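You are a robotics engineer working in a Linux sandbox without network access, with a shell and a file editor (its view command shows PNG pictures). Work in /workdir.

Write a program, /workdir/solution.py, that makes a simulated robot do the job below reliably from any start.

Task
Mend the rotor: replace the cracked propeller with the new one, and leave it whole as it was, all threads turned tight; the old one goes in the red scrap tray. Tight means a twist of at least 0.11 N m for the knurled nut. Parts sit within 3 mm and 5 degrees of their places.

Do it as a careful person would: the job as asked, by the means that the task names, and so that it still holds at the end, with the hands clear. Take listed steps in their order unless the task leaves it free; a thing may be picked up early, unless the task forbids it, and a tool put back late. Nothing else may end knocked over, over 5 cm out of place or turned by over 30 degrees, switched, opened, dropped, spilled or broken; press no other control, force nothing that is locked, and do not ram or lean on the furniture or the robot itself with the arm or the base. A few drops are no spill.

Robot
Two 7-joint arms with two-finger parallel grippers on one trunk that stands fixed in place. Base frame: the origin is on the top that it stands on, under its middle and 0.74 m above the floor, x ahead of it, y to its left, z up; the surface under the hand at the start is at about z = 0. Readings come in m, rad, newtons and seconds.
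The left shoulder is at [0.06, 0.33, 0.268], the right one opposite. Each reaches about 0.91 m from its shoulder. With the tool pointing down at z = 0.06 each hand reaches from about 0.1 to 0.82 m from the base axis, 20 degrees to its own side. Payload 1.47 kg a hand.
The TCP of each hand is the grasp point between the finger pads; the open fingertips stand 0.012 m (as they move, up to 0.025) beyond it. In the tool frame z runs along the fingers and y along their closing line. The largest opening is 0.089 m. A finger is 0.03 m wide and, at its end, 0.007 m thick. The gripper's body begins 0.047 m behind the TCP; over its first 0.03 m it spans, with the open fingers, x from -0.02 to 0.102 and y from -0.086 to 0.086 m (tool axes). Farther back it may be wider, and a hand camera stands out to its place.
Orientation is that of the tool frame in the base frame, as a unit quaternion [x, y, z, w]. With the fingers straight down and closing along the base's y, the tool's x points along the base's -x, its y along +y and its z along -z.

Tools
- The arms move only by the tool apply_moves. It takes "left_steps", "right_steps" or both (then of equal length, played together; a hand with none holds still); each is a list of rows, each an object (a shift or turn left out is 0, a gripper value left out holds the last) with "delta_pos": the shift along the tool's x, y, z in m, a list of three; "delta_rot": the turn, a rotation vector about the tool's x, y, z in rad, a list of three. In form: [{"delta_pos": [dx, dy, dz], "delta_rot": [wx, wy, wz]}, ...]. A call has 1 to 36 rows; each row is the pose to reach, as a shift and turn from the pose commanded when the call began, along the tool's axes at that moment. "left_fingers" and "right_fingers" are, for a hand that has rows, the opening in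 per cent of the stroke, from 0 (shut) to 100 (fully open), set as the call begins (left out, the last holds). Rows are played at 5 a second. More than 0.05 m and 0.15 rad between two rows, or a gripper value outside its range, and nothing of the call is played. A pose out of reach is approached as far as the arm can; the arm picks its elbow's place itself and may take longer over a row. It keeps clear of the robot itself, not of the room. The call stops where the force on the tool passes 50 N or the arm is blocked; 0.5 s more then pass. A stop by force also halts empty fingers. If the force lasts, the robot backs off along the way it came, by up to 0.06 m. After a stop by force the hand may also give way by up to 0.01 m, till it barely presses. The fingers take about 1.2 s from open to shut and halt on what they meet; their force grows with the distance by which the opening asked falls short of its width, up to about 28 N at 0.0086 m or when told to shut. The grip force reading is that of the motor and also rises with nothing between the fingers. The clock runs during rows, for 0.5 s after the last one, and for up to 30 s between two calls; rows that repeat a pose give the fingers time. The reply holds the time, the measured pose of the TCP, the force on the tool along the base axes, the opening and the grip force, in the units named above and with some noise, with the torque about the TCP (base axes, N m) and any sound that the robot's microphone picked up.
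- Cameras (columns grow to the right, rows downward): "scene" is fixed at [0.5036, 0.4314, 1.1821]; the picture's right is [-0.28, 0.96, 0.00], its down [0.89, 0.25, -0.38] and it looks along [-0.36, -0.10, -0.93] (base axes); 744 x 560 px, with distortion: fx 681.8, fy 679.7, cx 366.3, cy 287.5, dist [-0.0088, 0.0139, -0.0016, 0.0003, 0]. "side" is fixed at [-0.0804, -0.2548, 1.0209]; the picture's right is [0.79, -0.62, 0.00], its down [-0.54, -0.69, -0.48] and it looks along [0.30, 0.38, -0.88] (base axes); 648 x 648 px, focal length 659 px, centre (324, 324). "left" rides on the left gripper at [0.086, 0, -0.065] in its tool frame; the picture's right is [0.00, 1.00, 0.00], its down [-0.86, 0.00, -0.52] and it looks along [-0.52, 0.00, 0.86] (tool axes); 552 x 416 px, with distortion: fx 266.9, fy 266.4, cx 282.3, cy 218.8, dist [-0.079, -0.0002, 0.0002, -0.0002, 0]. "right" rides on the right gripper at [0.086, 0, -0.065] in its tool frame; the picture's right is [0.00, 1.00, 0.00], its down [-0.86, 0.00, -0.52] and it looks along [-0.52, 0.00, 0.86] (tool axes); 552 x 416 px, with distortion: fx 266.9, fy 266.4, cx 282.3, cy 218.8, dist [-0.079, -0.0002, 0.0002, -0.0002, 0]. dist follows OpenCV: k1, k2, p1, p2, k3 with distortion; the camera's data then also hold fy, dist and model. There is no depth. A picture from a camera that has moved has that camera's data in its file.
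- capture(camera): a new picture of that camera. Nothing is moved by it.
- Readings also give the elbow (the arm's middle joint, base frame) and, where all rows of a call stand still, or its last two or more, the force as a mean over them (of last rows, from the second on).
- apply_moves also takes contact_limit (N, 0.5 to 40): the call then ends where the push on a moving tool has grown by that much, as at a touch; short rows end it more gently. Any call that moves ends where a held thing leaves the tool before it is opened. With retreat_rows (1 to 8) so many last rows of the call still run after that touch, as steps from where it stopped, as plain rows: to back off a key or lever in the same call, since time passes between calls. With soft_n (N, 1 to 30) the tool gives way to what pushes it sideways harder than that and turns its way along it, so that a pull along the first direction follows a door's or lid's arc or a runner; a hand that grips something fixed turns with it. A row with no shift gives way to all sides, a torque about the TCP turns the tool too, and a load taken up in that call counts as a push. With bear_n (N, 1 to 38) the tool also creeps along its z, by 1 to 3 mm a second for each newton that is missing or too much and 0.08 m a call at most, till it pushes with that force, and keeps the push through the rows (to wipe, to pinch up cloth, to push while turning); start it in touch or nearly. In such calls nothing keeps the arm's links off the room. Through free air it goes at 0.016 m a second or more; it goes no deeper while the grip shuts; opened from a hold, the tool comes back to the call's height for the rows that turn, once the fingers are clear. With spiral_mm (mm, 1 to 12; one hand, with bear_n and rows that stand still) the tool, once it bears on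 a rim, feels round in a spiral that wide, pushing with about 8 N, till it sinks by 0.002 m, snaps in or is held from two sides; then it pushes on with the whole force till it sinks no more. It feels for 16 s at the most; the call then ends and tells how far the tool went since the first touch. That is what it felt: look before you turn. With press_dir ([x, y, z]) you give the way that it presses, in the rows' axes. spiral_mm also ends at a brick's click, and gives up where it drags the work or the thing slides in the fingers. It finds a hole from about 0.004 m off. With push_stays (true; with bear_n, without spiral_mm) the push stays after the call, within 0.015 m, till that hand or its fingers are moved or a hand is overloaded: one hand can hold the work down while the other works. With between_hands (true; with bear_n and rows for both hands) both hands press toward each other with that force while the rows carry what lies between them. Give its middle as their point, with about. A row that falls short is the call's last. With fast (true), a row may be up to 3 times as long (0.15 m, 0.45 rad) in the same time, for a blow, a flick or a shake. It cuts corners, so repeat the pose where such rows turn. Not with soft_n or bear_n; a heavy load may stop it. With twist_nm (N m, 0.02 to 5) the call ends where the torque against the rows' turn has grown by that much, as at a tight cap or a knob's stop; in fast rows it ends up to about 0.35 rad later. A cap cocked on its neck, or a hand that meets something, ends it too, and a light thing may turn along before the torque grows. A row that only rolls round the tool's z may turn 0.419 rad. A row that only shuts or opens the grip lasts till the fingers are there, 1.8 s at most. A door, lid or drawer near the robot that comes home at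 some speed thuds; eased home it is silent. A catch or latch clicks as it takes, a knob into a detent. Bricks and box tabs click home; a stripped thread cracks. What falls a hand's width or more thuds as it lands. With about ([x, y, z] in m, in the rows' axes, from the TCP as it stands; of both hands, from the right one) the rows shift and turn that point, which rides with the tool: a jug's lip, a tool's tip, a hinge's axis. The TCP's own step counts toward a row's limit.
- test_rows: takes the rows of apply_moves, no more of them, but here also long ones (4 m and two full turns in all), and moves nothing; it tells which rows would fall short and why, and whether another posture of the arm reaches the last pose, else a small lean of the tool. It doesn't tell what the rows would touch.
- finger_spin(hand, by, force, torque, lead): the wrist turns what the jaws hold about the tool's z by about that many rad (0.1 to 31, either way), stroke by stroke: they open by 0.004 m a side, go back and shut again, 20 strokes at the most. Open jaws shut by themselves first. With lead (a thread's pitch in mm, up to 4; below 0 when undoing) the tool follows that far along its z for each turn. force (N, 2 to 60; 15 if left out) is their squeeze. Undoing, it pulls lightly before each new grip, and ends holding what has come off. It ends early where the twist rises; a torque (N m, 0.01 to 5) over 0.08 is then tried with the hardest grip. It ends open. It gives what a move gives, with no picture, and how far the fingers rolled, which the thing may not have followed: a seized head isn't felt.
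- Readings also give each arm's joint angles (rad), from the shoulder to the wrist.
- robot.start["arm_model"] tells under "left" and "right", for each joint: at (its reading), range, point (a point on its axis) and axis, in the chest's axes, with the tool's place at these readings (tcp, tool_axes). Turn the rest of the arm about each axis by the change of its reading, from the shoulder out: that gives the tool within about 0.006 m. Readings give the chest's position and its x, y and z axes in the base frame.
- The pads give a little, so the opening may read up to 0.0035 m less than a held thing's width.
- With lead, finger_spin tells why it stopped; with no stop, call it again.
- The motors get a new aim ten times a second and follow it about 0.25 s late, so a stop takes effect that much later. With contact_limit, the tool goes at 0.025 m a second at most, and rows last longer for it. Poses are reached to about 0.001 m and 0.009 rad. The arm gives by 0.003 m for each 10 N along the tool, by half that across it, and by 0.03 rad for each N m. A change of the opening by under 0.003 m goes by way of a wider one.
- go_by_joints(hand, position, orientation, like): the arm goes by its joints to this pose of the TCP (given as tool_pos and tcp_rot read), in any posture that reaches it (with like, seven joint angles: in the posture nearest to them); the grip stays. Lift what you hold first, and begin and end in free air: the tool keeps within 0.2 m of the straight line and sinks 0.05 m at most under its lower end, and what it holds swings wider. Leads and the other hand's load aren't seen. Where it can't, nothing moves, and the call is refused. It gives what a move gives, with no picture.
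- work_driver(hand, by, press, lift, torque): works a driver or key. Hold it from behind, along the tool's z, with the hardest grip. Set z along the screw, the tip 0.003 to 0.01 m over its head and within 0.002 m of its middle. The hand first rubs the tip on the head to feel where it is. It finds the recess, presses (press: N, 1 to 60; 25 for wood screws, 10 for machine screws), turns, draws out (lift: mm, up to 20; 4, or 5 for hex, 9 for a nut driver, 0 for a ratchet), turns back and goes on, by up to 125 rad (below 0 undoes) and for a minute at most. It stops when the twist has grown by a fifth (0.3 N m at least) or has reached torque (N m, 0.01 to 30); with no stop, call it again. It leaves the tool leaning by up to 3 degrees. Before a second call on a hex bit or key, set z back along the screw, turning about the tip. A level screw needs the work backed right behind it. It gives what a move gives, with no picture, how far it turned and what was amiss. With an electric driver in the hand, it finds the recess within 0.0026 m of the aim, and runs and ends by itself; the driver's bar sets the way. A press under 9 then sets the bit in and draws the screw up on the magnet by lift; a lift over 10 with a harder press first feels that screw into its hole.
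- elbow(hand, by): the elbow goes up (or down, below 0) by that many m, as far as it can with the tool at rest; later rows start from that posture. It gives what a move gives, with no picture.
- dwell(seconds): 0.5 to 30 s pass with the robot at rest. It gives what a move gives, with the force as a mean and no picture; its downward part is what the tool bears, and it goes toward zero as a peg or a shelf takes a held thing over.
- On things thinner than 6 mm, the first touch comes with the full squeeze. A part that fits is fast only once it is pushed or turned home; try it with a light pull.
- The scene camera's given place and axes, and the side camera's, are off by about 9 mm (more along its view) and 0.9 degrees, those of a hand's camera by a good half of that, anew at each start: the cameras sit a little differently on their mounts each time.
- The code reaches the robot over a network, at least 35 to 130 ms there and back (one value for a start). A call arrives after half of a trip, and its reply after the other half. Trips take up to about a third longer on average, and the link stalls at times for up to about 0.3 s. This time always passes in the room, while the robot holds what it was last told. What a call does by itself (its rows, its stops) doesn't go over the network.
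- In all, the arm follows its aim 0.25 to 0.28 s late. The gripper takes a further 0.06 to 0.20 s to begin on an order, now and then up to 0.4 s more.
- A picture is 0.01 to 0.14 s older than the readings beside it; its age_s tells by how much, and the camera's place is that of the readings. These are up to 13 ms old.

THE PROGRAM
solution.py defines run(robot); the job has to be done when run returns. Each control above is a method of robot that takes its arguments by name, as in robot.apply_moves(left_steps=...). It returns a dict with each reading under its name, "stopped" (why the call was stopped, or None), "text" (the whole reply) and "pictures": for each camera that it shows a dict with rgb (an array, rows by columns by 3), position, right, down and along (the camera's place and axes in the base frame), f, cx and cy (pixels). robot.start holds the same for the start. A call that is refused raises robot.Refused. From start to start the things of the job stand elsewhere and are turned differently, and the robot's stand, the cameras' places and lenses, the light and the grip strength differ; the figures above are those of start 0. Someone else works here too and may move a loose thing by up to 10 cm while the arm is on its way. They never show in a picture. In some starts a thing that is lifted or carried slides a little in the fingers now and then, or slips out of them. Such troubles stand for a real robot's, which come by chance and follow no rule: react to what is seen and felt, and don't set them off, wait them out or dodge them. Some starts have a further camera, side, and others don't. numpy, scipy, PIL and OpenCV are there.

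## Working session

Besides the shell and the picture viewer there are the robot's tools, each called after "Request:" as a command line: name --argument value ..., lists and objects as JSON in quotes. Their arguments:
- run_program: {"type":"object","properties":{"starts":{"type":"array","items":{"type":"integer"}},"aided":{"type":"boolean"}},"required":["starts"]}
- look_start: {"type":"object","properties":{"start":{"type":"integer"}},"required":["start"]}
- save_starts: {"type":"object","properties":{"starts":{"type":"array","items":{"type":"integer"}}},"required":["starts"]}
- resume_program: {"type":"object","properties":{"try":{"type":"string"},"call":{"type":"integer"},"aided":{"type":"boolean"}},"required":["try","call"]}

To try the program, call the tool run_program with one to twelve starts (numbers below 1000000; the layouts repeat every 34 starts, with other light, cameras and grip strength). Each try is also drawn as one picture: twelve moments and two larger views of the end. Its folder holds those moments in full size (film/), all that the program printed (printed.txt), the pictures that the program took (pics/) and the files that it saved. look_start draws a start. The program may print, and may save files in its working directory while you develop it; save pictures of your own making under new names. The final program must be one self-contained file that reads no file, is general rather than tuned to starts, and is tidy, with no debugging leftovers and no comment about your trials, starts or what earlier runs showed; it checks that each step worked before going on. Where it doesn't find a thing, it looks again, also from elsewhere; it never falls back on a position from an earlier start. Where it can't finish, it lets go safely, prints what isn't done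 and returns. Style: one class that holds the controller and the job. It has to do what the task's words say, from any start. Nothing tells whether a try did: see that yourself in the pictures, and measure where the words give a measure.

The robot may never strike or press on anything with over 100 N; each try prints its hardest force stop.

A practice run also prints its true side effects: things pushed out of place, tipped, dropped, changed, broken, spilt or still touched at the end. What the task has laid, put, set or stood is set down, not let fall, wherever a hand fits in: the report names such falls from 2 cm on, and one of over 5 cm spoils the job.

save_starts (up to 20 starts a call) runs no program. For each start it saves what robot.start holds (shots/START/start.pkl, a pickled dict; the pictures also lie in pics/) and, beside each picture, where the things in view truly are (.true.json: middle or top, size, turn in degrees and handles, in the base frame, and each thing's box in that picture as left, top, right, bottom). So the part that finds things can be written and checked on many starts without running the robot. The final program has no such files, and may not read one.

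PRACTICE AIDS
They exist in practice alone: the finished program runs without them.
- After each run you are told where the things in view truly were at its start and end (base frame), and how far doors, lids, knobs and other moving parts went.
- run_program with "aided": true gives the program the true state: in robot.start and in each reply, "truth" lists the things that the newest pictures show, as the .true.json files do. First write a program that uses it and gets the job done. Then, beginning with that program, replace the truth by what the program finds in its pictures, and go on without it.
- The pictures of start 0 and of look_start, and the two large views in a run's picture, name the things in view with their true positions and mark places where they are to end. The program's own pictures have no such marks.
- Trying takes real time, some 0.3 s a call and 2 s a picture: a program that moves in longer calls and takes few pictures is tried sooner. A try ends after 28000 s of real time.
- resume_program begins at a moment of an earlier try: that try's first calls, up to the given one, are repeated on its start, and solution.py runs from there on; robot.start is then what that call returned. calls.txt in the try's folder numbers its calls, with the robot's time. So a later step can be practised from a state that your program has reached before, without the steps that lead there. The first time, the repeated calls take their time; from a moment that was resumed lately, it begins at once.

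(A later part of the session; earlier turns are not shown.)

```bash
cd /workdir; cat src/b_vision.py
```

```text
class RotorRepair:
    """Sees, moves one arm at a time and does the job."""

    def __init__(self, robot):
        self.robot = robot
        self.setbacks = (RuntimeError, robot.Refused)
        self.state = robot.start
        self.base = {hand: np.array(robot.start['arm_model'][hand]['point'][0][:2])
                     for hand in ('left', 'right')}
        self.aim = {hand: self.measured(hand) for hand in self.base}    # commanded TCP frames
        self.trust = dict.fromkeys(self.base, 10)        # how many readings each aim is worth
        self.mount = {}                                  # corrections of the hand cameras
        self.home = {}                                   # joints to come back to from a rest
        self.hand = 'right'                              # the hand at work
        self.lean = 0.0                                  # how far it is tipped from straight down
        self.fitter = self.helper = None                 # the hand that mends, and the other
        self.inner = None                                # the arm that stands nearer the rotor
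        self.rotor = None                                # its place; the yaw runs along the studs
        self.front = None                                # heading from the robot across the blades
        self.places = {}                                 # what lies on the bench, by name
        self.mounted = {OLD, 'plate', *NUTS, 'spinner'}  # what sits on the rotor
        self.astray = set()                              # what has fallen or could not be gripped
        self.misses = []                                 # grips that were tried on such a part
        self.rotor_grips = {}                            # the pose in which each part came off
        self.hub_offset = 0.0                            # how far off its middle a hub is gripped
        self.load = None                                 # name of what the hand holds
        self.lift = 0.0                                  # TCP height over the load's underside
        self.ahead = 0.0                                 # how far the load's middle is from the TCP
        self.turned = dict.fromkeys(NUTS, 0.0)           # how far each nut has been screwed on
        self.sounds = []
        self.cells = grid(MAP_MIDDLE, MAP_REACH, MAP_CELL)
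        self.empty = {z: np.zeros(self.cells.shape[:2], bool) for z in (0.0, 0.06, 0.12)}

    # Pictures

    def look(self, camera=None):
        camera = camera or self.hand
        view = self.develop(camera, self.robot.capture(camera=camera)['pictures'][camera])
        self.chart(view)
        return view

    @staticmethod
    def develop(camera, picture):
        """Split a picture into colour layers, taking the blue bench as the reference colour."""
        red, green, blue = cv2.split(np.log(cv2.GaussianBlur(
            picture['rgb'].astype(np.float32), (0, 0), 0.7) + 6))
        cool, lime, light = blue - red, green - (red + blue) / 2, (red + green + blue) / 3
        samples = np.stack([cool, lime, light], axis=-1)[::3, ::3][light[::3, ::3] > np.log(50)]
        bench = [np.percentile(samples[:, 0], 88)]
        for _ in range(5):
            bench = np.median(samples[np.abs(samples[:, 0] - bench[0]) < 0.1], axis=0)
        cool, lime, light = cool - bench[0], lime - bench[1], light - bench[2]
        layers = {'light': light,
                  'solid': np.clip(np.abs(cool) / 0.14 - 0.5, 0, 1),
                  'yellow': (cool < -1.1) & (lime > -0.2 * cool),
                  'red': (cool < -0.75) & (lime < 0.2 * cool),
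                  'blue': cool > 0.4}
        ground = (np.abs(cool) < 0.12) & (np.abs(lime) < 0.06) & (light > -0.9) | layers['red']
        ground = cv2.morphologyEx(ground.astype(np.uint8), cv2.MORPH_OPEN, np.ones((3, 3)))
        _, patches, sizes, _ = cv2.connectedComponentsWithStats(ground)
        layers['ground'] = ground & (sizes[patches, cv2.CC_STAT_AREA] > 1500)
        return Record(camera=camera, position=np.array(picture['position']),
                      axes=np.array([picture['right'], picture['down'], picture['along']]),
                      focal=np.array([picture['f'], picture.get('fy', picture['f'])]),
                      centre=np.array([picture['cx'], picture['cy']]),
                      lens=picture.get('dist', np.zeros(5)),
                      layers={name: layer.astype(np.float32) for name, layer in layers.items()})

    def project(self, view, points, z, mount=None):
        """Pixels of the points (x, y) at height z; what is out of sight lands off the picture."""
        mount = self.mount.get(view.camera, np.zeros(6)) if mount is None else mount
        points = np.concatenate([points, np.full_like(points[..., :1], z)], axis=-1)
        rays = ((points - view.position) @ view.axes.T - mount[:3]) \
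            @ Rotation.from_rotvec(mount[3:]).as_matrix()
        x, y = np.moveaxis(rays[..., :2] / np.maximum(rays[..., 2:], 1e-3), -1, 0)
        k1, k2, p1, p2, k3 = view.lens
        square = x * x + y * y
        gain = 1 + square * (k1 + square * (k2 + square * k3))
        bent = np.stack([x * gain + 2 * p1 * x * y + p2 * (square + 2 * x * x),
                         y * gain + 2 * p2 * x * y + p1 * (square + 2 * y * y)], axis=-1)
        return np.where(square[..., None] < 2.6, bent * view.focal + view.centre, -99)

    def from_above(self, view, layer, points, z, unseen=0.0):
        """A layer as it looks on a grid of points at height z."""
        pixels = self.project(view, points, z).astype(np.float32)
        return cv2.remap(view.layers[layer], pixels, None, cv2.INTER_LINEAR, borderValue=unseen)

    def agreed(self, views, layer, points, z):
        """A layer as the views agree on it: solid where all show that, a colour as many do."""
        seen = np.array([self.from_above(view, layer, points, z, np.nan) for view in views])
        if layer == 'solid':
            return np.nan_to_num(seen, nan=1.0).min(axis=0)
        return np.nansum(seen, axis=0) / np.isfinite(seen).sum(axis=0, dtype=np.float32).clip(1)

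    def spot(self, views, name, middle, reach, floor=0.0):
        """A score of up to 1 for the likeliest place of a thing on that floor, and that place."""
        part = PARTS[name]
        if part is NUT:
            return self.spot_nut(views, name, middle, reach)
        cell = min(part.width / 6, 0.005)
        points = grid(middle, reach + part.length / 2 + 0.03, cell)
        solid, yellow, red, blue = (self.agreed(views, layer, points, floor + part.waist)
                                    for layer in ('solid', 'yellow', 'red', 'blue'))
        if name in self.astray:                          # it may lie in the tray or against other things
            solid *= 1 - red
        slim = cv2.morphologyEx(solid, cv2.MORPH_TOPHAT, disc(0.025, cell)) * (1 - yellow) * (1 - blue)
        if name in self.astray:
            solid *= 1 - 0.8 * self.near_known(points, name)
        for other in ({OLD, NEW} & set(self.places)) - self.mounted - {name}:
            slim[within(points, self.places[other], PROPELLER.length, 0.06)] = 0
        layers = cv2.merge([{'slim': slim, 'yellow': yellow, 'red': red, 'blue': blue}[part.colour],
                            red if part is TRAY else solid, red])
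        boxes = [(round((part.width + more) / cell) | 1, round((part.length + more) / cell) | 1)
                 for more in (-0.3 * part.width, 0.016, 0.044)]
        areas, half = np.prod(boxes, axis=1), len(points) // 2
        best = (0.0, None)
        for yaw in [0.0] if part.turn is None else np.arange(0, np.pi, 0.017 / part.length):
            turn = cv2.getRotationMatrix2D((half, half), -np.degrees(yaw), 1)
            turned = cv2.warpAffine(layers, turn, points.shape[:2])
            body, gap, rim = (cv2.boxFilter(turned, -1, box, normalize=False) for box in boxes)
            score = body[..., 0] / areas[0] - 0.7 * (rim - gap)[..., 1] / (areas[2] - areas[1])
            score *= distance(points, middle) < reach
            if name == NEW:                              # the cracked one has red bands
                score *= body[..., 2] < 0.05 * areas[0]
            peak = np.unravel_index(np.argmax(score), score.shape)
            if score[peak] > best[0]:
                place = shifted(np.array([*middle[:2], yaw]), *(cell * (np.array(peak) - half)))
                best = (float(score[peak]), place)
        return best

    def spot_nut(self, views, name, middle, reach):
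        """A nut is a small blob that two views or more show and that is no part of a long or known thing."""
        cell = 0.002
        points = grid(middle, reach + 0.03, cell)
        bars = [np.uint8(within(grid((0, 0), 0.04, cell), np.array([0, 0, yaw]), 0.08, 0.01))
                for yaw in np.arange(12) * np.pi / 12]
        solids = [self.agreed([view], 'solid', points, NUT.waist) * (1 - self.agreed([view], 'red', points, NUT.waist))
                  for view in views]
        small = sum(np.min([cv2.morphologyEx(solid, cv2.MORPH_TOPHAT, bar) for bar in bars], axis=0)
                    for solid in solids)
        solid, rim = np.min(solids, axis=0), ring(0.024, cell)
        score = cv2.blur(solid * np.minimum(small / 2, 1), (7, 7)) - 0.4 * cv2.filter2D(solid, -1, rim / rim.sum())
        score *= (1 - 0.4 * self.near_known(points, name, OLD, NEW)) * (distance(points, middle) < reach)
        for other in set(self.places) - self.mounted - {name}:
            size = np.minimum([PARTS[other].length, PARTS[other].width], 0.08) + 0.015
            score[within(points, self.places[other], *size)] = 0
        for miss in self.misses:
            score[distance(points, miss) < 0.02] *= 0.9
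        peak = np.unravel_index(np.argmax(score), score.shape)
        return float(score[peak]), np.array([*points[peak], self.front])

    def near_known(self, points, *without):
        """Which points lie on or just beside a known thing other than those."""
        return on_map(cv2.dilate(np.float32(self.heights(*without) > 0), disc(MAP_CELL, MAP_CELL)), points)

    def outline(self, view, part, guess, floor):
        """The exact place of a coloured part near the guess, if all of it shows."""
        cell = min(part.length / 160, 0.001)
        points = grid(guess, part.length / 2 + 0.04, cell)
        mask = self.from_above(view, part.colour, points, floor + part.waist) > 0.5
        mask = (mask & within(points, guess, part.length + 0.07, part.width + 0.05)).astype(np.uint8)
        cv2.fillPoly(mask, cv2.findContours(mask, cv2.RETR_EXTERNAL, cv2.CHAIN_APPROX_SIMPLE)[0], 1)
        mask = cv2.morphologyEx(mask, cv2.MORPH_OPEN, disc(0.022 if part is SPINNER else 0.003, cell))
        if part is TRAY:                                 # its ends alone: a load hides the middle
            mask[within(points, guess, part.length / 2, 1)] = 0
        if not mask.any():
            return None
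        inside = points[mask > 0]
        middle, sides, angle = cv2.minAreaRect((inside - guess[:2]).astype(np.float32))
        if not (0.9 * part.length < max(sides) < 1.1 * part.length + 0.025
                and 0.8 * part.width < min(sides) < 1.1 * part.width + 0.03):
            return None
        if part.turn is None:
            return np.array([*inside.mean(axis=0), guess[2]])
        yaw = np.radians(angle) + (sides[0] < sides[1]) * np.pi / 2
        return np.array([*(guess[:2] + middle), guess[2] + wrap(yaw - guess[2], np.pi)])

    def holes(self, view, middle, reach, z):
        """Small dark holes in a face at height z, as (depth of shade, point), darkest first."""
        cell = 0.0004
        points = grid(middle, reach + 0.01, cell)
        light = cv2.GaussianBlur(self.from_above(view, 'light', points, z), (0, 0), 0.0008 / cell)
        shade = (cv2.erode(light, ring(0.008, cell)) - light) * (distance(points, middle) < reach + 0.004)
        found = []
        while shade.max() > 0.15 and len(found) < 12:
            peak = np.unravel_index(np.argmax(shade), shade.shape)
            near = distance(points, points[peak]) < 0.007
            found.append((float(shade[peak]), points[near & (shade > 0.4 * shade[peak])].mean(axis=0)))
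            shade[near] = 0
        return found

    def hole_pair(self, view, guess, z, slack):
        """The two holes a stud spacing apart that lie near the guess, in order along its yaw."""
        best = (0.0, None)
        for (shade, first), (other, second) in permutations(self.holes(view, guess, STUD_OFFSET + slack, z), 2):
            score = min(shade, other) * (1 - ((distance(first, second) - 2 * STUD_OFFSET) / 0.007) ** 2)
            if score > best[0] and abs(wrap(bearing(second - first) - guess[2])) < 0.25:
                best = (score, np.array([first, second]))
        return best[1]

    def measure(self, view, name, guess, floor=0.0, slack=0.02):
        """The exact place of a part whose underside is at that floor, or None."""
        part = PARTS[name]
        if part is PROPELLER:
            pair = self.hole_pair(view, guess, floor + part.height, slack)
            if pair is None:
                return None
            return np.array([*pair.mean(axis=0), guess[2] + wrap(bearing(pair[1] - pair[0]) - guess[2])])
        if part is NUT:
            holes = self.holes(view, guess, slack, floor + part.height)
            return np.array([*holes[0][1], guess[2]]) if holes else None
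        return self.outline(view, part, guess, floor)

    def spot_rotor(self, view):
        """The rotor by its yellow spinner and the red bands on the cracked blades, and a score."""
        z = SPINNER.seat + SPINNER.waist
        dome, cell = disc(SPINNER.length / 2 - 0.003, MAP_CELL), 0.002
        yellow = self.from_above(view, 'yellow', self.cells, z)
        score = cv2.filter2D(yellow, -1, dome / dome.sum()) - cv2.blur(yellow, (41, 41))
        peak = np.unravel_index(np.argmax(score), score.shape)
        points = grid(self.cells[peak], 0.09, cell)
        bands = points[(self.from_above(view, 'red', points, PROPELLER.seat + 0.008) > 0.5)
                       & (distance(points, self.cells[peak]) < 0.085)]
        if len(bands) < 20:
            return 0.0, None
        spread = np.exp(2j * bearing(bands - self.cells[peak])).mean()
        return float(score[peak]), np.array([*self.cells[peak], np.angle(spread) / 2])

    def calibrate(self, find, guess, z, offsets, heights, noise):
        """Fit the hand camera's mount and a thing's place to its marks as seen from several poses.

        The marks lie at height z, at the offsets along the thing's yaw; find(view) gives them.
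        """
        heading, sightings = self.pose()[3], []
        for height, turn in zip(heights, (-0.9, 0.9, 0.0, -1.0, 1.0)):
            poses = [np.array([*guess[:2], height, heading + turn * share]) for share in (1, 0.6, 0.3)]
            pose = next((pose for pose in poses if self.clearance(pose) > 0 and self.possible([pose])), None)
            if pose is not None:
                self.move(pose, hold=2)
                view = self.look()
                marks = find(view)
                if marks is not None:
                    sightings.append((view, self.project(view, marks, z)))

        def misses(values):
            marks = np.array([shifted(values[6:], offset)[:2] for offset in offsets])
            return np.ravel([(self.project(view, marks, z, values[:6]) - seen) / noise
                             for view, seen in sightings])

        while len(sightings) > 2:
            fit = least_squares(lambda values: np.concatenate(
                [misses(values), values[:3] / 0.004, values[3:6] / 0.008, values[8:] - guess[2]]),
                np.concatenate([np.zeros(6), guess]), x_scale=0.01).x
            worst = np.abs(misses(fit)).reshape(len(sightings), -1).max(axis=1)
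            if worst.max() < 6:
                self.mount[self.hand] = fit[:6]
                return fit[6:]
            del sightings[np.argmax(worst)]
        raise RuntimeError('too few clear views to check the hand camera by')
```

```bash
cd /workdir; cat src/c_motion.py
```

```text
    # Room on the bench

    def chart(self, view):
        """Note as empty the space through which the view shows the bench or the tray."""
        for z, empty in self.empty.items():
            empty |= self.from_above(view, 'ground', self.cells, z) > 0.5

    def heights(self, *without):
        """A map of the heights of all things but those; space never seen empty counts as tall."""
        unknown = ~np.all(list(self.empty.values()), axis=0)
        clutter = cv2.morphologyEx(unknown.astype(np.uint8), cv2.MORPH_OPEN, disc(0.03, MAP_CELL))
        heights = TALL * clutter * (self.cells[..., 0] > 0.16) * (distance(self.cells, self.rotor) > 0.12)
        boxes = [(self.rotor, *box) for box in ROTOR_SHAPE] + [(self.cable(), *CABLE)]
        if 'spinner' in self.mounted:
            boxes.append((self.rotor, SPINNER.length, SPINNER.width, SPINNER.seat + SPINNER.height))
        boxes += [(place, PARTS[name].length, PARTS[name].width, PARTS[name].height)
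                  for name, place in self.places.items() if name not in without]
        if NEW in self.places and NEW not in without:
            boxes.append((self.drawn_out(self.places[NEW]), PROPELLER.length, PROPELLER.width, PROPELLER.height))
        for place, length, width, height in boxes:
            heights = np.maximum(heights, height * within(self.cells, place, length, width))
        for column in (MAST, *self.base.values()):
            heights[distance(self.cells, column) < 0.055] = 1.0
        return heights

    def cable(self):
        return self.rotor + [0, 0, np.pi / 2]

    def drawn_out(self, place):
        """A propeller's place, moved lengthwise till it no longer lies under the rotor's cable."""
        blades = np.linspace(-0.5, 0.5, 35)[:, None] * PROPELLER.length * unit(place[2])
        places = (shifted(place, 0.01 * step) for step in sorted(range(-20, 21), key=abs))
        return next((moved for moved in places
                     if not within(moved[:2] + blades, self.cable(), CABLE[0] + 0.03, CABLE[1] + 0.02).any()), place)

    @staticmethod
    def room(taken, poses, discs):
        """The least distance from discs (x, y, radius in the hand's axes) to the taken cells."""
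        free = cv2.distanceTransform((~taken).astype(np.uint8), cv2.DIST_L2, 5) * MAP_CELL
        ahead, aside = unit(poses[..., 3]), unit(poses[..., 3] + np.pi / 2)
        return np.min([on_map(free, poses[..., :2] + x * ahead + y * aside) - radius
                       for x, y, radius in discs], axis=0)

    @staticmethod
    def footprint(part):
        """Discs that cover a gripped part."""
        reach = (part.length - part.width) / 2
        return [(*(along * unit(part.turn or 0.0)), part.width / 2 + 0.002)
                for along in np.linspace(-reach, reach, 1 + int(reach / 0.01))]

    def clearance(self, poses, name=None):
        """The free distance round the hand, with a part in it, at poses of one height."""
        name = name or self.load
        part, heights, z = PARTS.get(name), self.heights(name), poses[..., 2].min()
        side = (part.gape if part else self.opening()) / 2
        levels = [(-0.025, [(0, side + 0.004, 0.016), (0, -side - 0.004, 0.016)]),
                  (0.005, [(0, side + 0.015, 0.018), (0, -side - 0.015, 0.018)]),
                  (0.047, [(0, 0, 0.045), (0, 0.058, 0.028), (0, -0.058, 0.028), (0.085, 0, 0.028)])]
        if part:
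            levels.append((-part.grip, self.footprint(part)))
        return np.min([self.room(heights > max(z + bottom - 0.006, 0), poses, discs)
                       for bottom, discs in levels], axis=0)

    def reach_margin(self, hand, points, z=LOW):
        """How far points lie inside the hand's working ring and clear of the robot's columns.

        The arm farther from the rotor stands by the end of the bench, where a wall may be.
        It works stretched out, so that its elbow never swings back behind its shoulder.
        """
        base = self.base[hand]
        arm = np.asarray(points)[..., :2] - base
        reach = np.linalg.norm(arm, axis=-1)
        least = 0.2 if hand == self.inner else 0.35 + 0.3 * np.clip(z - LOW, 0, HIGH - LOW)
        margins = [reach - least, 0.065 + np.sqrt(ARM ** 2 - z ** 2) - reach]
        for column in (MAST, *(self.base[other] for other in self.base if other != hand)):
            share = np.clip(arm @ (column - base) / (reach ** 2 + 1e-9), 0, 1)
            margins.append(distance(base + share[..., None] * arm, column) - 0.11)
        return np.min(margins, axis=0)

    def access(self, hand, points):
        """The reach margin down at the bench, where the forearm has to clear tall things too."""
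        inward = bearing(self.base[hand] - points[..., :2])
        poses = np.stack([points[..., 0], points[..., 1], np.zeros_like(inward), inward], axis=-1)
        return np.minimum(self.reach_margin(hand, points),
                          self.room(self.heights() == TALL, poses, [(0.09, 0, 0.045), (0.16, 0, 0.045)]))

    def free_places(self, name, hands):
        """Places where a part can be set down and picked up again by the hands, best first."""
        part = PARTS[name]
        points = self.cells[::4, ::4].reshape(-1, 2)
        points = points[np.all([self.access(hand, points) > 0.025 for hand in hands], axis=0)
                        & (distance(points, self.rotor) < 0.55)]
        headings = self.front + np.arange(24) * np.pi / 12
        poses = np.array([[(*point, part.grip, heading) for heading in headings] for point in points])
        taken = (self.heights(name) > 0) | ~self.empty[0.0]
        gap = np.minimum(self.room(taken, poses, self.footprint(part)) - 0.02, self.clearance(poses, name))
        score = np.full(gap.shape, 0.028)
        for hand in hands:
            roll = wrap(poses[..., 3] - bearing(poses[..., :2] - self.base[hand]))
            usable = np.where(np.abs(roll) < 2.5, gap, -1)
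            if part.turn is not None:
                usable = np.maximum(usable, np.roll(usable, 12, axis=1))
            score = np.minimum(score, usable)
        score = np.where(score > 0, 20 * score - distance(poses, self.rotor) - 0.1 * (poses[..., 0] < 0.15)
                         - 0.02 * np.abs(wrap(headings - self.front)), -np.inf)
        places = []
        while len(places) < 5 and np.isfinite(score.max()):
            pose = poses[np.unravel_index(np.argmax(score), score.shape)]
            places.append(self.place_at(pose, name))
            score[distance(poses, pose) < 0.035] = -np.inf
        if not places:
            raise RuntimeError(f'there is no room on the bench for the {name}')
        return places

    def room_to_turn(self, poses, name):
        """The hand's clearance in a quarter turn to the left, and in one to the right."""
        return np.array([np.min([self.clearance(poses + [0, 0, 0, side * turn], name) for turn in (0, 0.8, 1.6)], axis=0)
                         for side in (1, -1)])

    def tipping_poses(self, name):
        """Poses on the open bench at which the hand can turn and can lie far back, best first."""
        points, base = self.cells[::4, ::4].reshape(-1, 2), self.base[self.hand]
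        points = points[self.access(self.hand, points) > 0.03]
        poses = np.array([(*point, NUT.grip, bearing(point - base) + turn)
                          for point, turn in product(points, np.linspace(-1.2, 1.2, 7))])
        wrists = poses[:, :2] - WRIST * unit(poses[:, 3])
        poses = poses[(distance(wrists, base) > 0.31) & (self.reach_margin(self.hand, wrists) > -0.04)]
        heights = self.heights(name, *self.mounted)
        nuts = poses + np.pad(0.015 * unit(poses[:, 3]), ((0, 0), (0, 2)))
        gap = np.min([self.room((heights > 0) | ~self.empty[0.0], nuts, [(0, 0, 0.035)]),
                      self.room(heights > 0.02, poses, [(-0.06, 0, 0.075)]),
                      self.room(heights > 0.06, poses, [(-0.15, 0, 0.055), (-WRIST, 0, 0.04)]),
                      self.room_to_turn(nuts, name).max(axis=0)], axis=0)
        order = np.argsort(distance(poses, self.rotor) - 20 * np.minimum(gap, 0.035))
        return poses[order[gap[order] > 0][:5]]

    # The working arm

    def measured(self, hand):
        return (np.array(self.state[f'{hand}_tool_pos']),
                Rotation.from_quat(self.state[f'{hand}_tcp_rot']).as_matrix())

    def tcp(self):
        return np.array(self.state[f'{self.hand}_tool_pos'])

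    def opening(self):
        return self.state[f'{self.hand}_opening']

    def pose_at(self, point, z, heading):
        """A pose whose heading is unwound to within the wrist's range."""
        azimuth = bearing(np.asarray(point)[:2] - self.base[self.hand])
        return np.array([*point[:2], z, azimuth + wrap(heading - azimuth)])

    def pose(self, z=None, heading=None):
        """The commanded pose, or that pose at another height or heading."""
        position, axes = self.aim[self.hand]
        roll = self.state[f'{self.hand}_joint angles'][6] * (1 if self.hand == 'left' else -1)
        rough = bearing(position[:2] - self.base[self.hand]) + roll
        return np.array([*position[:2], position[2] if z is None else z,
                         rough + wrap(bearing(axes[:, 0]) - rough) if heading is None else heading])

    def rows(self, poses):
        position, axes = self.aim[self.hand]
        return [{'delta_pos': (axes.T @ (pose[:3] - position)).tolist(),
                 'delta_rot': Rotation.from_matrix(axes.T @ pointing_down(pose[3], self.lean)).as_rotvec().tolist()}
                for pose in poses]

    @staticmethod
    def line(start, end, step, turn):
        """Evenly spaced poses after the start, up to the end."""
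        count = np.ceil(max(1, np.linalg.norm(end[:3] - start[:3]) / step, abs(end[3] - start[3]) / turn))
        return list(np.linspace(start, end, int(count) + 1)[1:])

    def possible(self, corners):
        """Whether the arm can pass through the poses one after the other."""
        start = self.pose()
        if abs(corners[-1][3] - bearing(corners[-1][:2] - self.base[self.hand])) > 2.9:
            return False
        poses = [pose for leg in zip([start, *corners], corners) for pose in self.line(*leg, 0.3, 1.2)]
        rows = [{**row, 'delta_rot': [0, 0, float(start[3] - pose[3])]}
                for row, pose in zip(self.rows(poses), poses)]
        return 'every row is in reach' in self.robot.test_rows(**{f'{self.hand}_steps': rows})['text']

    def play(self, poses, opening=None, **options):
        """Play poses as one call; tell whether it ran to its end. Raises if the load is lost."""
        hand, start = self.hand, self.pose()
        if opening is not None:
            options[f'{hand}_fingers'] = min(100.0, 100 * opening / STROKE)
        self.state = self.robot.apply_moves(**{f'{hand}_steps': self.rows(poses)}, **options)
        text = self.state['text']
        self.sounds += [line for line in text.splitlines() if line.startswith('heard')]
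        ended = not self.state['stopped'] and 'out of reach' not in text
        if 'bear_n' in options or not (ended or "on the row's line" in text):
            self.aim[hand] = self.measured(hand)
            self.trust[hand] = 10 if 'now the measured one' in text else 0
        else:
            path = np.linspace(start, poses[-1], 1000)
            pose = poses[-1] if ended else path[np.argmin(np.linalg.norm(path[:, :3] - self.tcp(), axis=1))]
            self.aim[hand] = (pose[:3].copy(), pointing_down(pose[3], self.lean))
        if self.load and ('left the tool' in text or not self.holds(self.load)):
            name, self.load = self.load, None
            if name not in self.mounted:
                self.places[name] = self.place_at(self.pose(), name)
            self.lose(name, 'slipped out of the fingers')
        return ended

    def holds(self, name):
        """Whether the shut fingers stand as far apart as a part is wide."""
        if name in self.astray:
            return self.opening() > 0.005
        excess = self.opening() - PARTS[name].span + PAD_GIVE
        return excess > -0.006 if self.load else abs(excess) < 0.004

    def lose(self, name, what):
        """Give up the present try, and have a loose part looked for afresh."""
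        if name not in self.mounted:
            self.astray.add(name)
        raise RuntimeError(f'the {name} {what}')

    @staticmethod
    def place_at(pose, name):
        """The place of a part that is held at a pose."""
        return np.array([*pose[:2], pose[3] - (PARTS[name].turn or 0.0)])

    def move(self, pose, hold=0, **options):
        """Go straight to a pose through free air.

        Readings scatter round the commanded pose, which no reply tells, so after a touch
        it is estimated anew as their running mean.
        """
        poses = self.line(self.pose(), pose, 0.03 if self.load else 0.04, 0.14) + [pose] * hold
        for first in range(0, len(poses), 20):
            if not self.play(poses[first:first + 20], **options):
                raise RuntimeError('the arm was stopped on its way')
        hand = self.hand
        if hold or self.trust[hand] == 0:
            self.trust[hand] = min(self.trust[hand] + 1, 10)
            share, (position, axes), (seen, seen_axes) = 1 / self.trust[hand], self.aim[hand], self.measured(hand)
            tilt = Rotation.from_matrix(axes.T @ seen_axes).as_rotvec()
            self.aim[hand] = (position + share * (seen - position),
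                              axes @ Rotation.from_rotvec(share * tilt).as_matrix())

    def roll(self, pose, wait=0, **options):
        """Turn quickly about the hand's own axis to a pose; tell whether it got there."""
        start = self.pose()
        return self.play([start] * (1 + wait) + self.line(start, pose, 0.01, 0.39), **options)

    def fingers(self, opening):
        self.play([self.pose()] * 5, opening)

    def tip(self, lean):
        """Lean the hand about the line on which its fingers shut; moves then keep that lean."""
        for self.lean in np.linspace(self.lean, lean, 1 + int(np.ceil(abs(lean - self.lean) / 0.13)))[1:]:
            self.move(self.pose())

    def feel(self, z, force):
        """Go slowly straight up or down to a height; tell whether a touch ended that."""
        return not self.play(self.line(self.pose(), self.pose(z), 0.0015, 1)[:36], contact_limit=force)

    def rise(self, z=LOW):
        """Go straight up; where the other arm is in the way, turn to the front and draw back."""
        if self.pose()[2] > z - 0.002:
            return
        if self.rotor is not None and distance(self.pose(), self.rotor) < 0.05 and not self.possible([self.pose(z)]):
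            self.move(self.pose(heading=self.front))
        try:
            self.move(self.pose(z))
        except RuntimeError:
            if 'would meet' not in self.state['text']:
                raise
            self.move(self.pose(z) + [*(0.04 * unit(bearing(self.base[self.hand] - self.pose()[:2]))), 0, 0])

    def routes(self, goal):
        """A few ways to a pose, as lists of corner poses, the shortest and freest first."""
        start = self.pose()
        vias = self.cells[::12, ::12].reshape(-1, 2)
        vias = [(start[:2] + goal[:2]) / 2, start[:2], goal[:2], *vias[self.reach_margin(self.hand, vias) > 0]]
        first, last = start[3], goal[3]
        turns = ((first + last) / 2,) * 2, (first, first), (last, last), (first, last)
        ranked = []
        for out, back in product({start[2], max(start[2], HIGH)}, {goal[2], max(goal[2], HIGH)}):
            corners = np.array([[(*start[:2], out, first), (*via, out, arrive), (*via, back, leave),
                                 (*goal[:2], back, last)] for via, (arrive, leave) in product(vias, turns)])
            costs = np.full(len(corners), 3.0 * (out - start[2] + back - goal[2]))
            for leg in range(3):
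                poses = np.linspace(corners[:, leg], corners[:, leg + 1], 15, axis=1)
                roll = np.abs(poses[..., 3] - bearing(poses[..., :2] - self.base[self.hand]))
                lack = (np.maximum(0.035 - self.clearance(poses), 0) + np.maximum(roll - 2.85, 0)
                        + np.maximum(-self.reach_margin(self.hand, poses, poses[..., 2]), 0))
                costs += apart(poses[:, 0], poses[:, -1]) * (1 + ((lack / 0.005) ** 2).mean(axis=1))
            for _ in range(2):
                best = np.argmin(costs)
                ranked.append((costs[best], list(corners[best])))
                costs[distance(corners[:, 1], corners[best, 1]) < 0.05] = np.inf
        return [corners for _, corners in sorted(ranked, key=itemgetter(0))]

    def approach(self, poses):
        """Travel to just over the first of the poses that the arm can take, and give that pose."""
        self.rise()
        self.tip(0.0)
        for pose in poses:
            over = np.array([*pose[:2], max(pose[2], LOW), pose[3]])
            for corners in [[]] if apart(over, self.pose()) < 0.03 else self.routes(over):
                if self.possible([*corners, over, pose]):
                    self.follow([*corners, over])
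                    return pose
        raise RuntimeError(f'the {self.hand} arm cannot get to where it is needed')

    def follow(self, corners):
        """Go through corner poses in stages, with the elbow kept up."""
        for corner, after in zip(corners, [*corners[1:], None]):
            here = self.pose()
            if after is None or apart(here, corner) + apart(corner, after) - apart(here, after) > 1e-4:
                stages = self.line(here, corner, 0.2, 1.0)
                for stage in stages:
                    if distance(stage, self.base[self.hand]) < 0.58:
                        self.raise_elbow()
                    self.move(stage, hold=2 * (after is None and stage is stages[-1]))

    def raise_elbow(self):
        """Turns of the hand swing the elbow out sideways, and folding the arm then swings it wider."""
        base = self.base[self.hand]
        aside = unit(bearing(self.tcp()[:2] - base) + np.pi / 2)
        if abs((self.state[f'{self.hand}_elbow'][:2] - base) @ aside) > 0.04:
            self.state = self.robot.elbow(hand=self.hand, by=0.2)

    def go_by_joints(self, joints):
        model = self.robot.start['arm_model'][self.hand]
        turn, shift = np.eye(3), np.zeros(3)
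        for angle, zero, point, axis in zip(joints, model['at'], model['point'], model['axis']):
            pivot, step = turn @ point + shift, Rotation.from_rotvec(turn @ axis * (angle - zero)).as_matrix()
            turn, shift = step @ turn, step @ (shift - pivot) + pivot
        chest = np.array(self.robot.start['chest axes']).T
        position = chest @ (turn @ model['tcp'] + shift) + self.robot.start['chest position']
        axes = chest @ turn @ np.array(model['tool_axes']).T
        self.state = self.robot.go_by_joints(
            hand=self.hand, position=position.tolist(), like=list(joints),
            orientation=Rotation.from_matrix(axes).as_quat().tolist())
        if self.state['stopped']:
            self.aim[self.hand] = self.measured(self.hand)
            raise RuntimeError(f'the {self.hand} arm was stopped on its way')
        self.aim[self.hand] = (position, axes)

    def rest(self):
        """Put the working arm out of the other's way."""
        hand = self.hand
        if hand == self.fitter:
            azimuth = 0.25 if hand == 'right' else -0.25
            point = self.base[hand] + 0.48 * unit(azimuth)
            self.approach([self.pose_at(point, 0.4, azimuth + turn) for turn in (0, 1.5, -1.5)])
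        else:
            pose, joints = self.home[hand]
            self.approach([pose])
            self.go_by_joints(PARKED if hand == self.inner else UPRIGHT)

    def use(self, hand):
        if hand != self.hand:
            self.rest()
            self.hand = hand
            if hand == self.helper:
                self.go_by_joints(self.home[hand][1])
```

```bash
cd /workdir; sed -n 1,330p src/d_job.py
```

```text
    # Finding things

    def fixed_views(self):
        return [self.look(camera) for camera in self.robot.start['pictures'] if camera not in self.base]

    def look_round(self):
        """Turn the raised hand on the spot and look to four sides."""
        azimuth = bearing(self.tcp() - [*self.base[self.hand], 0])
        views = []
        for turn in np.copysign(1, self.pose()[3] - azimuth) * np.array([2.35, 0.8, -0.8, -2.35]):
            if self.possible([self.pose(heading=azimuth + turn)]):
                self.move(self.pose(heading=azimuth + turn), hold=2)
                views.append(self.look())
        return views

    def survey(self):
        """Find the rotor, share out the work, clear the helper away and find the other things."""
        views = [self.develop(*shot) for shot in self.robot.start['pictures'].items()]
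        for view in views:
            self.chart(view)
        for self.hand, z in (('left', 0.42), ('right', 0.33)):
            self.rise(z)
            azimuth = bearing(self.tcp()[:2] - self.base[self.hand])
            self.move(self.pose(heading=azimuth + np.clip(self.pose()[3] - azimuth, -2.7, 2.7)))
            self.home[self.hand] = (self.pose(), self.state[f'{self.hand}_joint angles'])
        for self.hand in ('right', 'left'):
            views += self.look_round() + self.fixed_views()
            score, self.rotor = max((self.spot_rotor(view) for view in views), key=itemgetter(0))
            if score > 0.6:
                break
        else:
            raise RuntimeError('the rotor is not in sight')
        self.inner = min(self.base, key=lambda hand: distance(self.rotor, self.base[hand]))
        right_fits = self.reach_margin('right', self.rotor) > -0.025
        self.fitter, self.helper = ('right', 'left') if right_fits else ('left', 'right')
        self.face_rotor()
        self.hand = self.helper
        self.use(self.fitter)
        views += self.fixed_views()
        for name in (NEW, 'tray'):
            found = [(*self.spot([view], name, self.rotor, 0.6), view.camera in self.base) for view in views]
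            score, place, _ = max(found, key=lambda entry: entry[0] + 0.04 * entry[2])
            self.places[name] = place if score > 0.6 else self.search(name)[0]

    def face_rotor(self):
        across = self.rotor[2] + np.pi / 2
        outward = bearing(self.rotor[:2] - self.base[self.inner])
        self.front = outward + wrap(across - outward, np.pi)

    def look_for(self, name, point):
        """Look round over a point; give the score, place and floor of the thing's likeliest sighting."""
        base = self.base[self.hand]
        azimuth = bearing(point[:2] - base)
        stand = base + unit(azimuth) * np.clip(distance(point, base), 0.4, 0.62)
        found = [(0.0, None, None)]
        with suppress(RuntimeError):
            self.rise()
            self.fingers(STROKE)
            self.approach([self.pose_at(stand, HIGH, azimuth + turn) for turn in (0, 1.5, -1.5)])
            views = self.look_round()
            for floor in FLOORS if name in self.astray and name not in NUTS else [0.0]:
                score, place = self.spot(views, name, point, 0.25, floor) if views else (0.0, None)
                found.append((score - floor, place, floor))
        return max(found, key=itemgetter(0))

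    def search(self, name):
        """Look for a thing where it was and round about; give its place and the floor that it lies on."""
        last, found = self.places.get(name, self.rotor)[:2], []
        for point in (last, *(last + 0.25 * unit(self.front + np.arange(4) * np.pi / 2))):
            found.append(self.look_for(name, point))
            if found[-1][0] > 0.6:
                break
        score, place, floor = max(found, key=itemgetter(0))
        if score < 0.35:
            raise RuntimeError(f'the {name} is not in sight')
        return place, floor

    def see_below(self, name):
        """Look for a thing under the hand and note its place."""
        view, last = self.look(), self.places[name]
        place = self.measure(view, name, last)
        if place is None and name not in NUTS:
            score, rough = self.spot([view], name, last, 0.13)
            if score > 0.6:
                rough[2] = last[2] if PARTS[name].turn is None else last[2] + wrap(rough[2] - last[2], np.pi)
                place = self.measure(view, name, rough, slack=0.06)
                self.places[name] = rough
                if place is None and distance(rough, last) > 0.02:
                    raise RuntimeError(f'the {name} has moved')
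        if place is None:
            self.lose(name, 'does not show where it was')
        self.places[name] = place
        return place

    def gauge_rotor(self):
        """Check the fitter's camera on the spinner, which also tells just where that is."""
        self.fingers(SPINNER.gape)
        self.approach([self.pose_at(self.rotor, z, self.front) for z in (0.26, 0.2)])
        score, place = self.spot_rotor(self.look())
        if score < 0.6:
            raise RuntimeError('the rotor does not show under the hand')
        self.rotor = place
        self.face_rotor()
        self.approach([self.pose_at(place, 0.22, self.front)])

        def find(view):
            dome = self.outline(view, SPINNER, place, SPINNER.seat)
            return None if dome is None else dome[None, :2]

        self.rotor = self.calibrate(find, place, SPINNER.seat + SPINNER.waist, [0], (0.23, 0.23, 0.17, 0.17, 0.17), 1.0)

    def gauge_pair(self, place, z):
        """Check the hand's camera on two holes a stud spacing apart, and give their place."""
        return self.calibrate(lambda view: self.hole_pair(view, place, z, 0.02), place, z, [-STUD_OFFSET, STUD_OFFSET],
                              z + np.array([0.09, 0.09, 0.05, 0.05, 0.05]), 0.4)

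    def gauge_studs(self):
        self.use(self.fitter)
        self.fingers(SPINNER.gape)
        self.approach([self.pose_at(self.rotor, LOW, self.front)])
        self.rotor = self.gauge_pair(self.rotor, NUT.seat + NUT.height)
        self.face_rotor()

    # Handling parts on the bench

    def grips(self, name, place, floor=0.0):
        """Poses that hold a part at a place, the freest first and those that missed it last."""
        part, groping = PARTS[name], name in self.astray and not self.load
        if part.turn is None:
            turns = np.array([0, 1, -1, 2, -2, 3, -3, 4, -4]) * np.pi / 6
        else:
            turns = part.turn + np.arange(0, 2, 0.5 if groping and part is PLATE else 1) * np.pi
        offsets = (0.0, 0.009, -0.009) if groping else (self.grip_offset(name),)
        poses = np.array([self.pose_at(place[:2] - offset * unit(heading), floor + part.grip, heading)
                          for offset, heading in product(offsets, place[2] + turns)])
        cost = 0.3 * distance(poses, place) - np.minimum(self.clearance(poses, name), 0.015)
        if part.turn is not None:
            cost += (0.001 * np.abs(poses[:, 3] - self.pose()[3])
                     + 0.005 * np.abs(np.sin(poses[:, 3] - place[2] - part.turn)))
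        for miss in self.misses if groping else []:
            cost += 0.02 * (distance(poses, miss) < 0.006) * (np.abs(wrap(poses[:, 3] - miss[3], np.pi)) < 0.6)
        return poses[np.argsort(cost.round(5), kind='stable')]

    def grip_offset(self, name):
        return self.hub_offset if PARTS[name] is PROPELLER and self.hand == self.fitter else 0.0

    def over(self, place, name, height):
        """The pose nearest in heading to the present one that holds a part at a place."""
        part, heading = PARTS[name], self.pose()[3]
        if part.turn is not None:
            heading += wrap(place[2] + part.turn - heading, np.pi)
        return np.array([*(place[:2] - self.grip_offset(name) * unit(heading)), height, heading])

    def descend(self, z):
        """Go straight down to a height, the last bit slowly; tell whether a touch stopped that early."""
        if not self.play(self.line(self.pose(), self.pose(z + 0.004), 0.03, 1), contact_limit=5):
            return True
        for _ in range(3):
            if self.feel(z, 4) or abs(self.tcp()[2] - z) < 0.0012:
                break
            self.aim[self.hand][0][2] = self.tcp()[2]
        return False

    def grasp(self, name, floor):
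        """Shut the fingers on a part that stands at that floor."""
        self.fingers(0)
        if not self.holds(name):
            self.fingers(PARTS[name].gape)
            self.lose(name, 'is not between the fingers')
        self.load, self.lift = name, self.tcp()[2] - floor

    def pull(self, height):
        """Draw the gripped part straight up, and let go of it if it holds fast."""
        name, z = self.load, self.pose()[2]
        if self.feel(z + height, 25):
            self.feel(z, 3)
            self.release()
            raise RuntimeError(f'the {name} does not come off')

    def release(self):
        part, self.load = PARTS[self.load], None
        self.fingers(part.gape)

    def hand_for(self, place, hand):
        """That hand, unless a place is beyond its reach and less so for the other."""
        return max(self.base, key=lambda each: (min(self.access(each, place), 0), each == hand))

    def bearer(self, name):
        """The hand that takes a part to where it is to end."""
        return self.hand_for(self.places['tray'], self.fitter) if name == OLD else self.fitter

    def pick_up(self, name):
        """Pick a part up from the bench, with its bearer if that reaches."""
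        part = PARTS[name]
        for _ in range(3):
            self.use(self.hand_for(self.places[name], self.bearer(name)))
            self.rise()
            self.fingers(part.gape)
            pose = self.approach(self.grips(name, self.places[name]))
            place = self.see_below(name)
            if apart(self.over(place, name, pose[2]), pose) < 0.025:
                break
        else:
            raise RuntimeError(f'the {name} does not stay in one place')
        if self.hand not in self.mount and part is PROPELLER:
            place = self.places[name] = self.gauge_pair(place, part.height)
            self.move(self.pose(heading=pose[3]))
        self.move(self.over(place, name, part.height + 0.055), hold=2, contact_limit=5)
        if distance(self.see_below(name), place) > 0.012:
            raise RuntimeError(f'the {name} has moved')
        self.move(self.over(self.places[name], name, part.height + 0.055), hold=2)
        if self.descend(part.grip):
            self.lose(name, 'is hemmed in')
        self.grasp(name, 0.0)
        self.ahead = self.sight_load()[0]
        if part is PROPELLER:
            self.draw_out(self.places[name])
        self.rise()

    def draw_out(self, place):
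        """Slide a gripped propeller lengthwise from under the rotor's cable, if it lies there."""
        shift = self.drawn_out(place)[:2] - place[:2]
        if shift.any():
            self.move(self.pose() + [0, 0, 0.003, 0])
            self.move(self.pose() + [*shift, 0, 0], contact_limit=5)

    def lower(self, floor):
        """Lower the load till it touches; tell whether that was at the floor."""
        z = floor + self.lift
        landed = (self.play(self.line(self.pose(), self.pose(z + SLIDE), 0.03, 1), contact_limit=4)
                  and self.feel(z - 0.035, 3))
        if not landed:
            self.rise()
        return landed

    def set_down(self, poses, lean=0.0):
        """Set the load down on the bench, at the first of the poses that the arm can take."""
        name, pose = self.load, self.approach(poses)
        self.tip(lean)
        if not self.lower(0.0):
            self.empty[0.0][distance(self.cells, pose) < 0.03] = False
            raise RuntimeError(f'the {name} did not come to rest on the bench')
        self.release()
        self.places[name] = self.place_at(pose, name)

    def park(self):
        """Set the load down on the open bench, within its bearer's reach, and see that it lies there."""
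        name = self.load
        places = self.free_places(name, {self.hand, self.bearer(name)})
        self.set_down([pose for place in places for pose in self.grips(name, place)[:2]])
        self.move(self.pose(PARTS[name].height + 0.055), hold=2)
        if name not in self.astray:
            self.see_below(name)
        self.rise()

    def take(self, name):
        """Get a part from the bench into its bearer's hand; the other hand brings it nearer if need be."""
        for _ in range(3):
            if not self.load:
                self.pick_up(name)
            if self.hand == self.bearer(name):
                return
            self.park()
        raise RuntimeError(f'the {name} stays out of reach')

    # Parts that have gone astray

    def retrieve(self, name):
        """Find a thing again; a part is gripped however it lies and is laid on the open bench."""
        if name == 'tray':
            self.places[name] = self.search(name)[0]
        else:
            self.grope(name)
        if name in NUTS:
            self.stand_up(name)
        elif name == 'plate':                            # set down aslant, it cannot stay on its edge
            self.set_down(self.tipping_poses(name), 0.5)
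        elif self.load:
            self.park()
        self.astray.remove(name)
        if name in ('plate', *NUTS) and OLD in self.mounted:    # that will need the open bench
            self.take(name)
            self.park()

    def grope(self, name):
        """Look for a part, go down round it as far as a touch allows and lift it."""
        part, place, gape = PARTS[name], self.places[name], PARTS[name].gape
        if part is NUT and not self.misses and distance(place, self.stud(name)) < 0.005:
            floor, gape = PIN_TOP, NUT_GAPE              # it may have dropped back on its stud
        else:
            if part is NUT and distance(place, self.rotor) < 0.25 and self.look_for(name, place)[0] < 0.6:
                self.wipe_base()
            place, floor = self.search(name)
            floor = max(floor - FLOORS[1], part.seat if distance(place, self.rotor) < 0.035 else 0.0)
        self.use(self.hand_for(place, self.hand))
        place = self.draw_clear(name, place, floor)
        self.rise()
        self.fingers(gape)
        self.misses.append(self.approach(self.grips(name, place, floor)))
        self.descend(floor + part.grip - 0.004)
        if part is NUT and self.tcp()[2] > floor + part.grip + 0.01:
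            raise RuntimeError(f'the {name} is hemmed in')
        self.grasp(name, floor - 0.012)
        self.pull(0.03)
        self.misses.clear()

    def wipe(self, point, shift, floor):
        """Lower the shut fingertips to just over a floor and draw what they meet along a shift."""
        self.fingers(0)
        poses = np.array([self.pose_at(point, floor + NUT.grip, bearing(shift) + turn) for turn in (1.57, -1.57)])
        self.approach(poses[np.argsort(-self.clearance(poses + [*shift, 0.03, 0]))])
        options = {'bear_n': 4} if self.descend(floor + NUT.grip) else {'contact_limit': 5}
        self.play(self.line(self.pose(), self.pose() + [*shift, 0, 0], 0.004, 1), **options)
        self.rise()

    def wipe_base(self):
        """Clear the corners of the rotor's shiny base, on which a nut hardly shows."""
        self.use(self.fitter)
        for way in unit(self.front + (np.arange(4) + 0.5) * np.pi / 2):
            with suppress(RuntimeError):
                self.wipe(self.rotor[:2] + 0.056 * way, 0.05 * way, BASE_HEIGHT - 0.002)

    def draw_clear(self, name, place, floor):
        """Slide a part from a wall of the tray or from other things, till the fingers fit; give its place."""
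        tray, shift = self.places['tray'], np.zeros(2)
        if name == OLD and distance(tray, place) < TRAY.width / 2 and abs(wrap(place[2] - tray[2], np.pi)) < 0.3:
            aside = unit(tray[2] + np.pi / 2)
            shift = aside * ((tray - place)[:2] @ aside)
        elif self.misses and floor == 0 and name != 'spinner':
            shifts = [np.zeros(2), *(0.04 * unit(np.arange(8) * np.pi / 4))]
```

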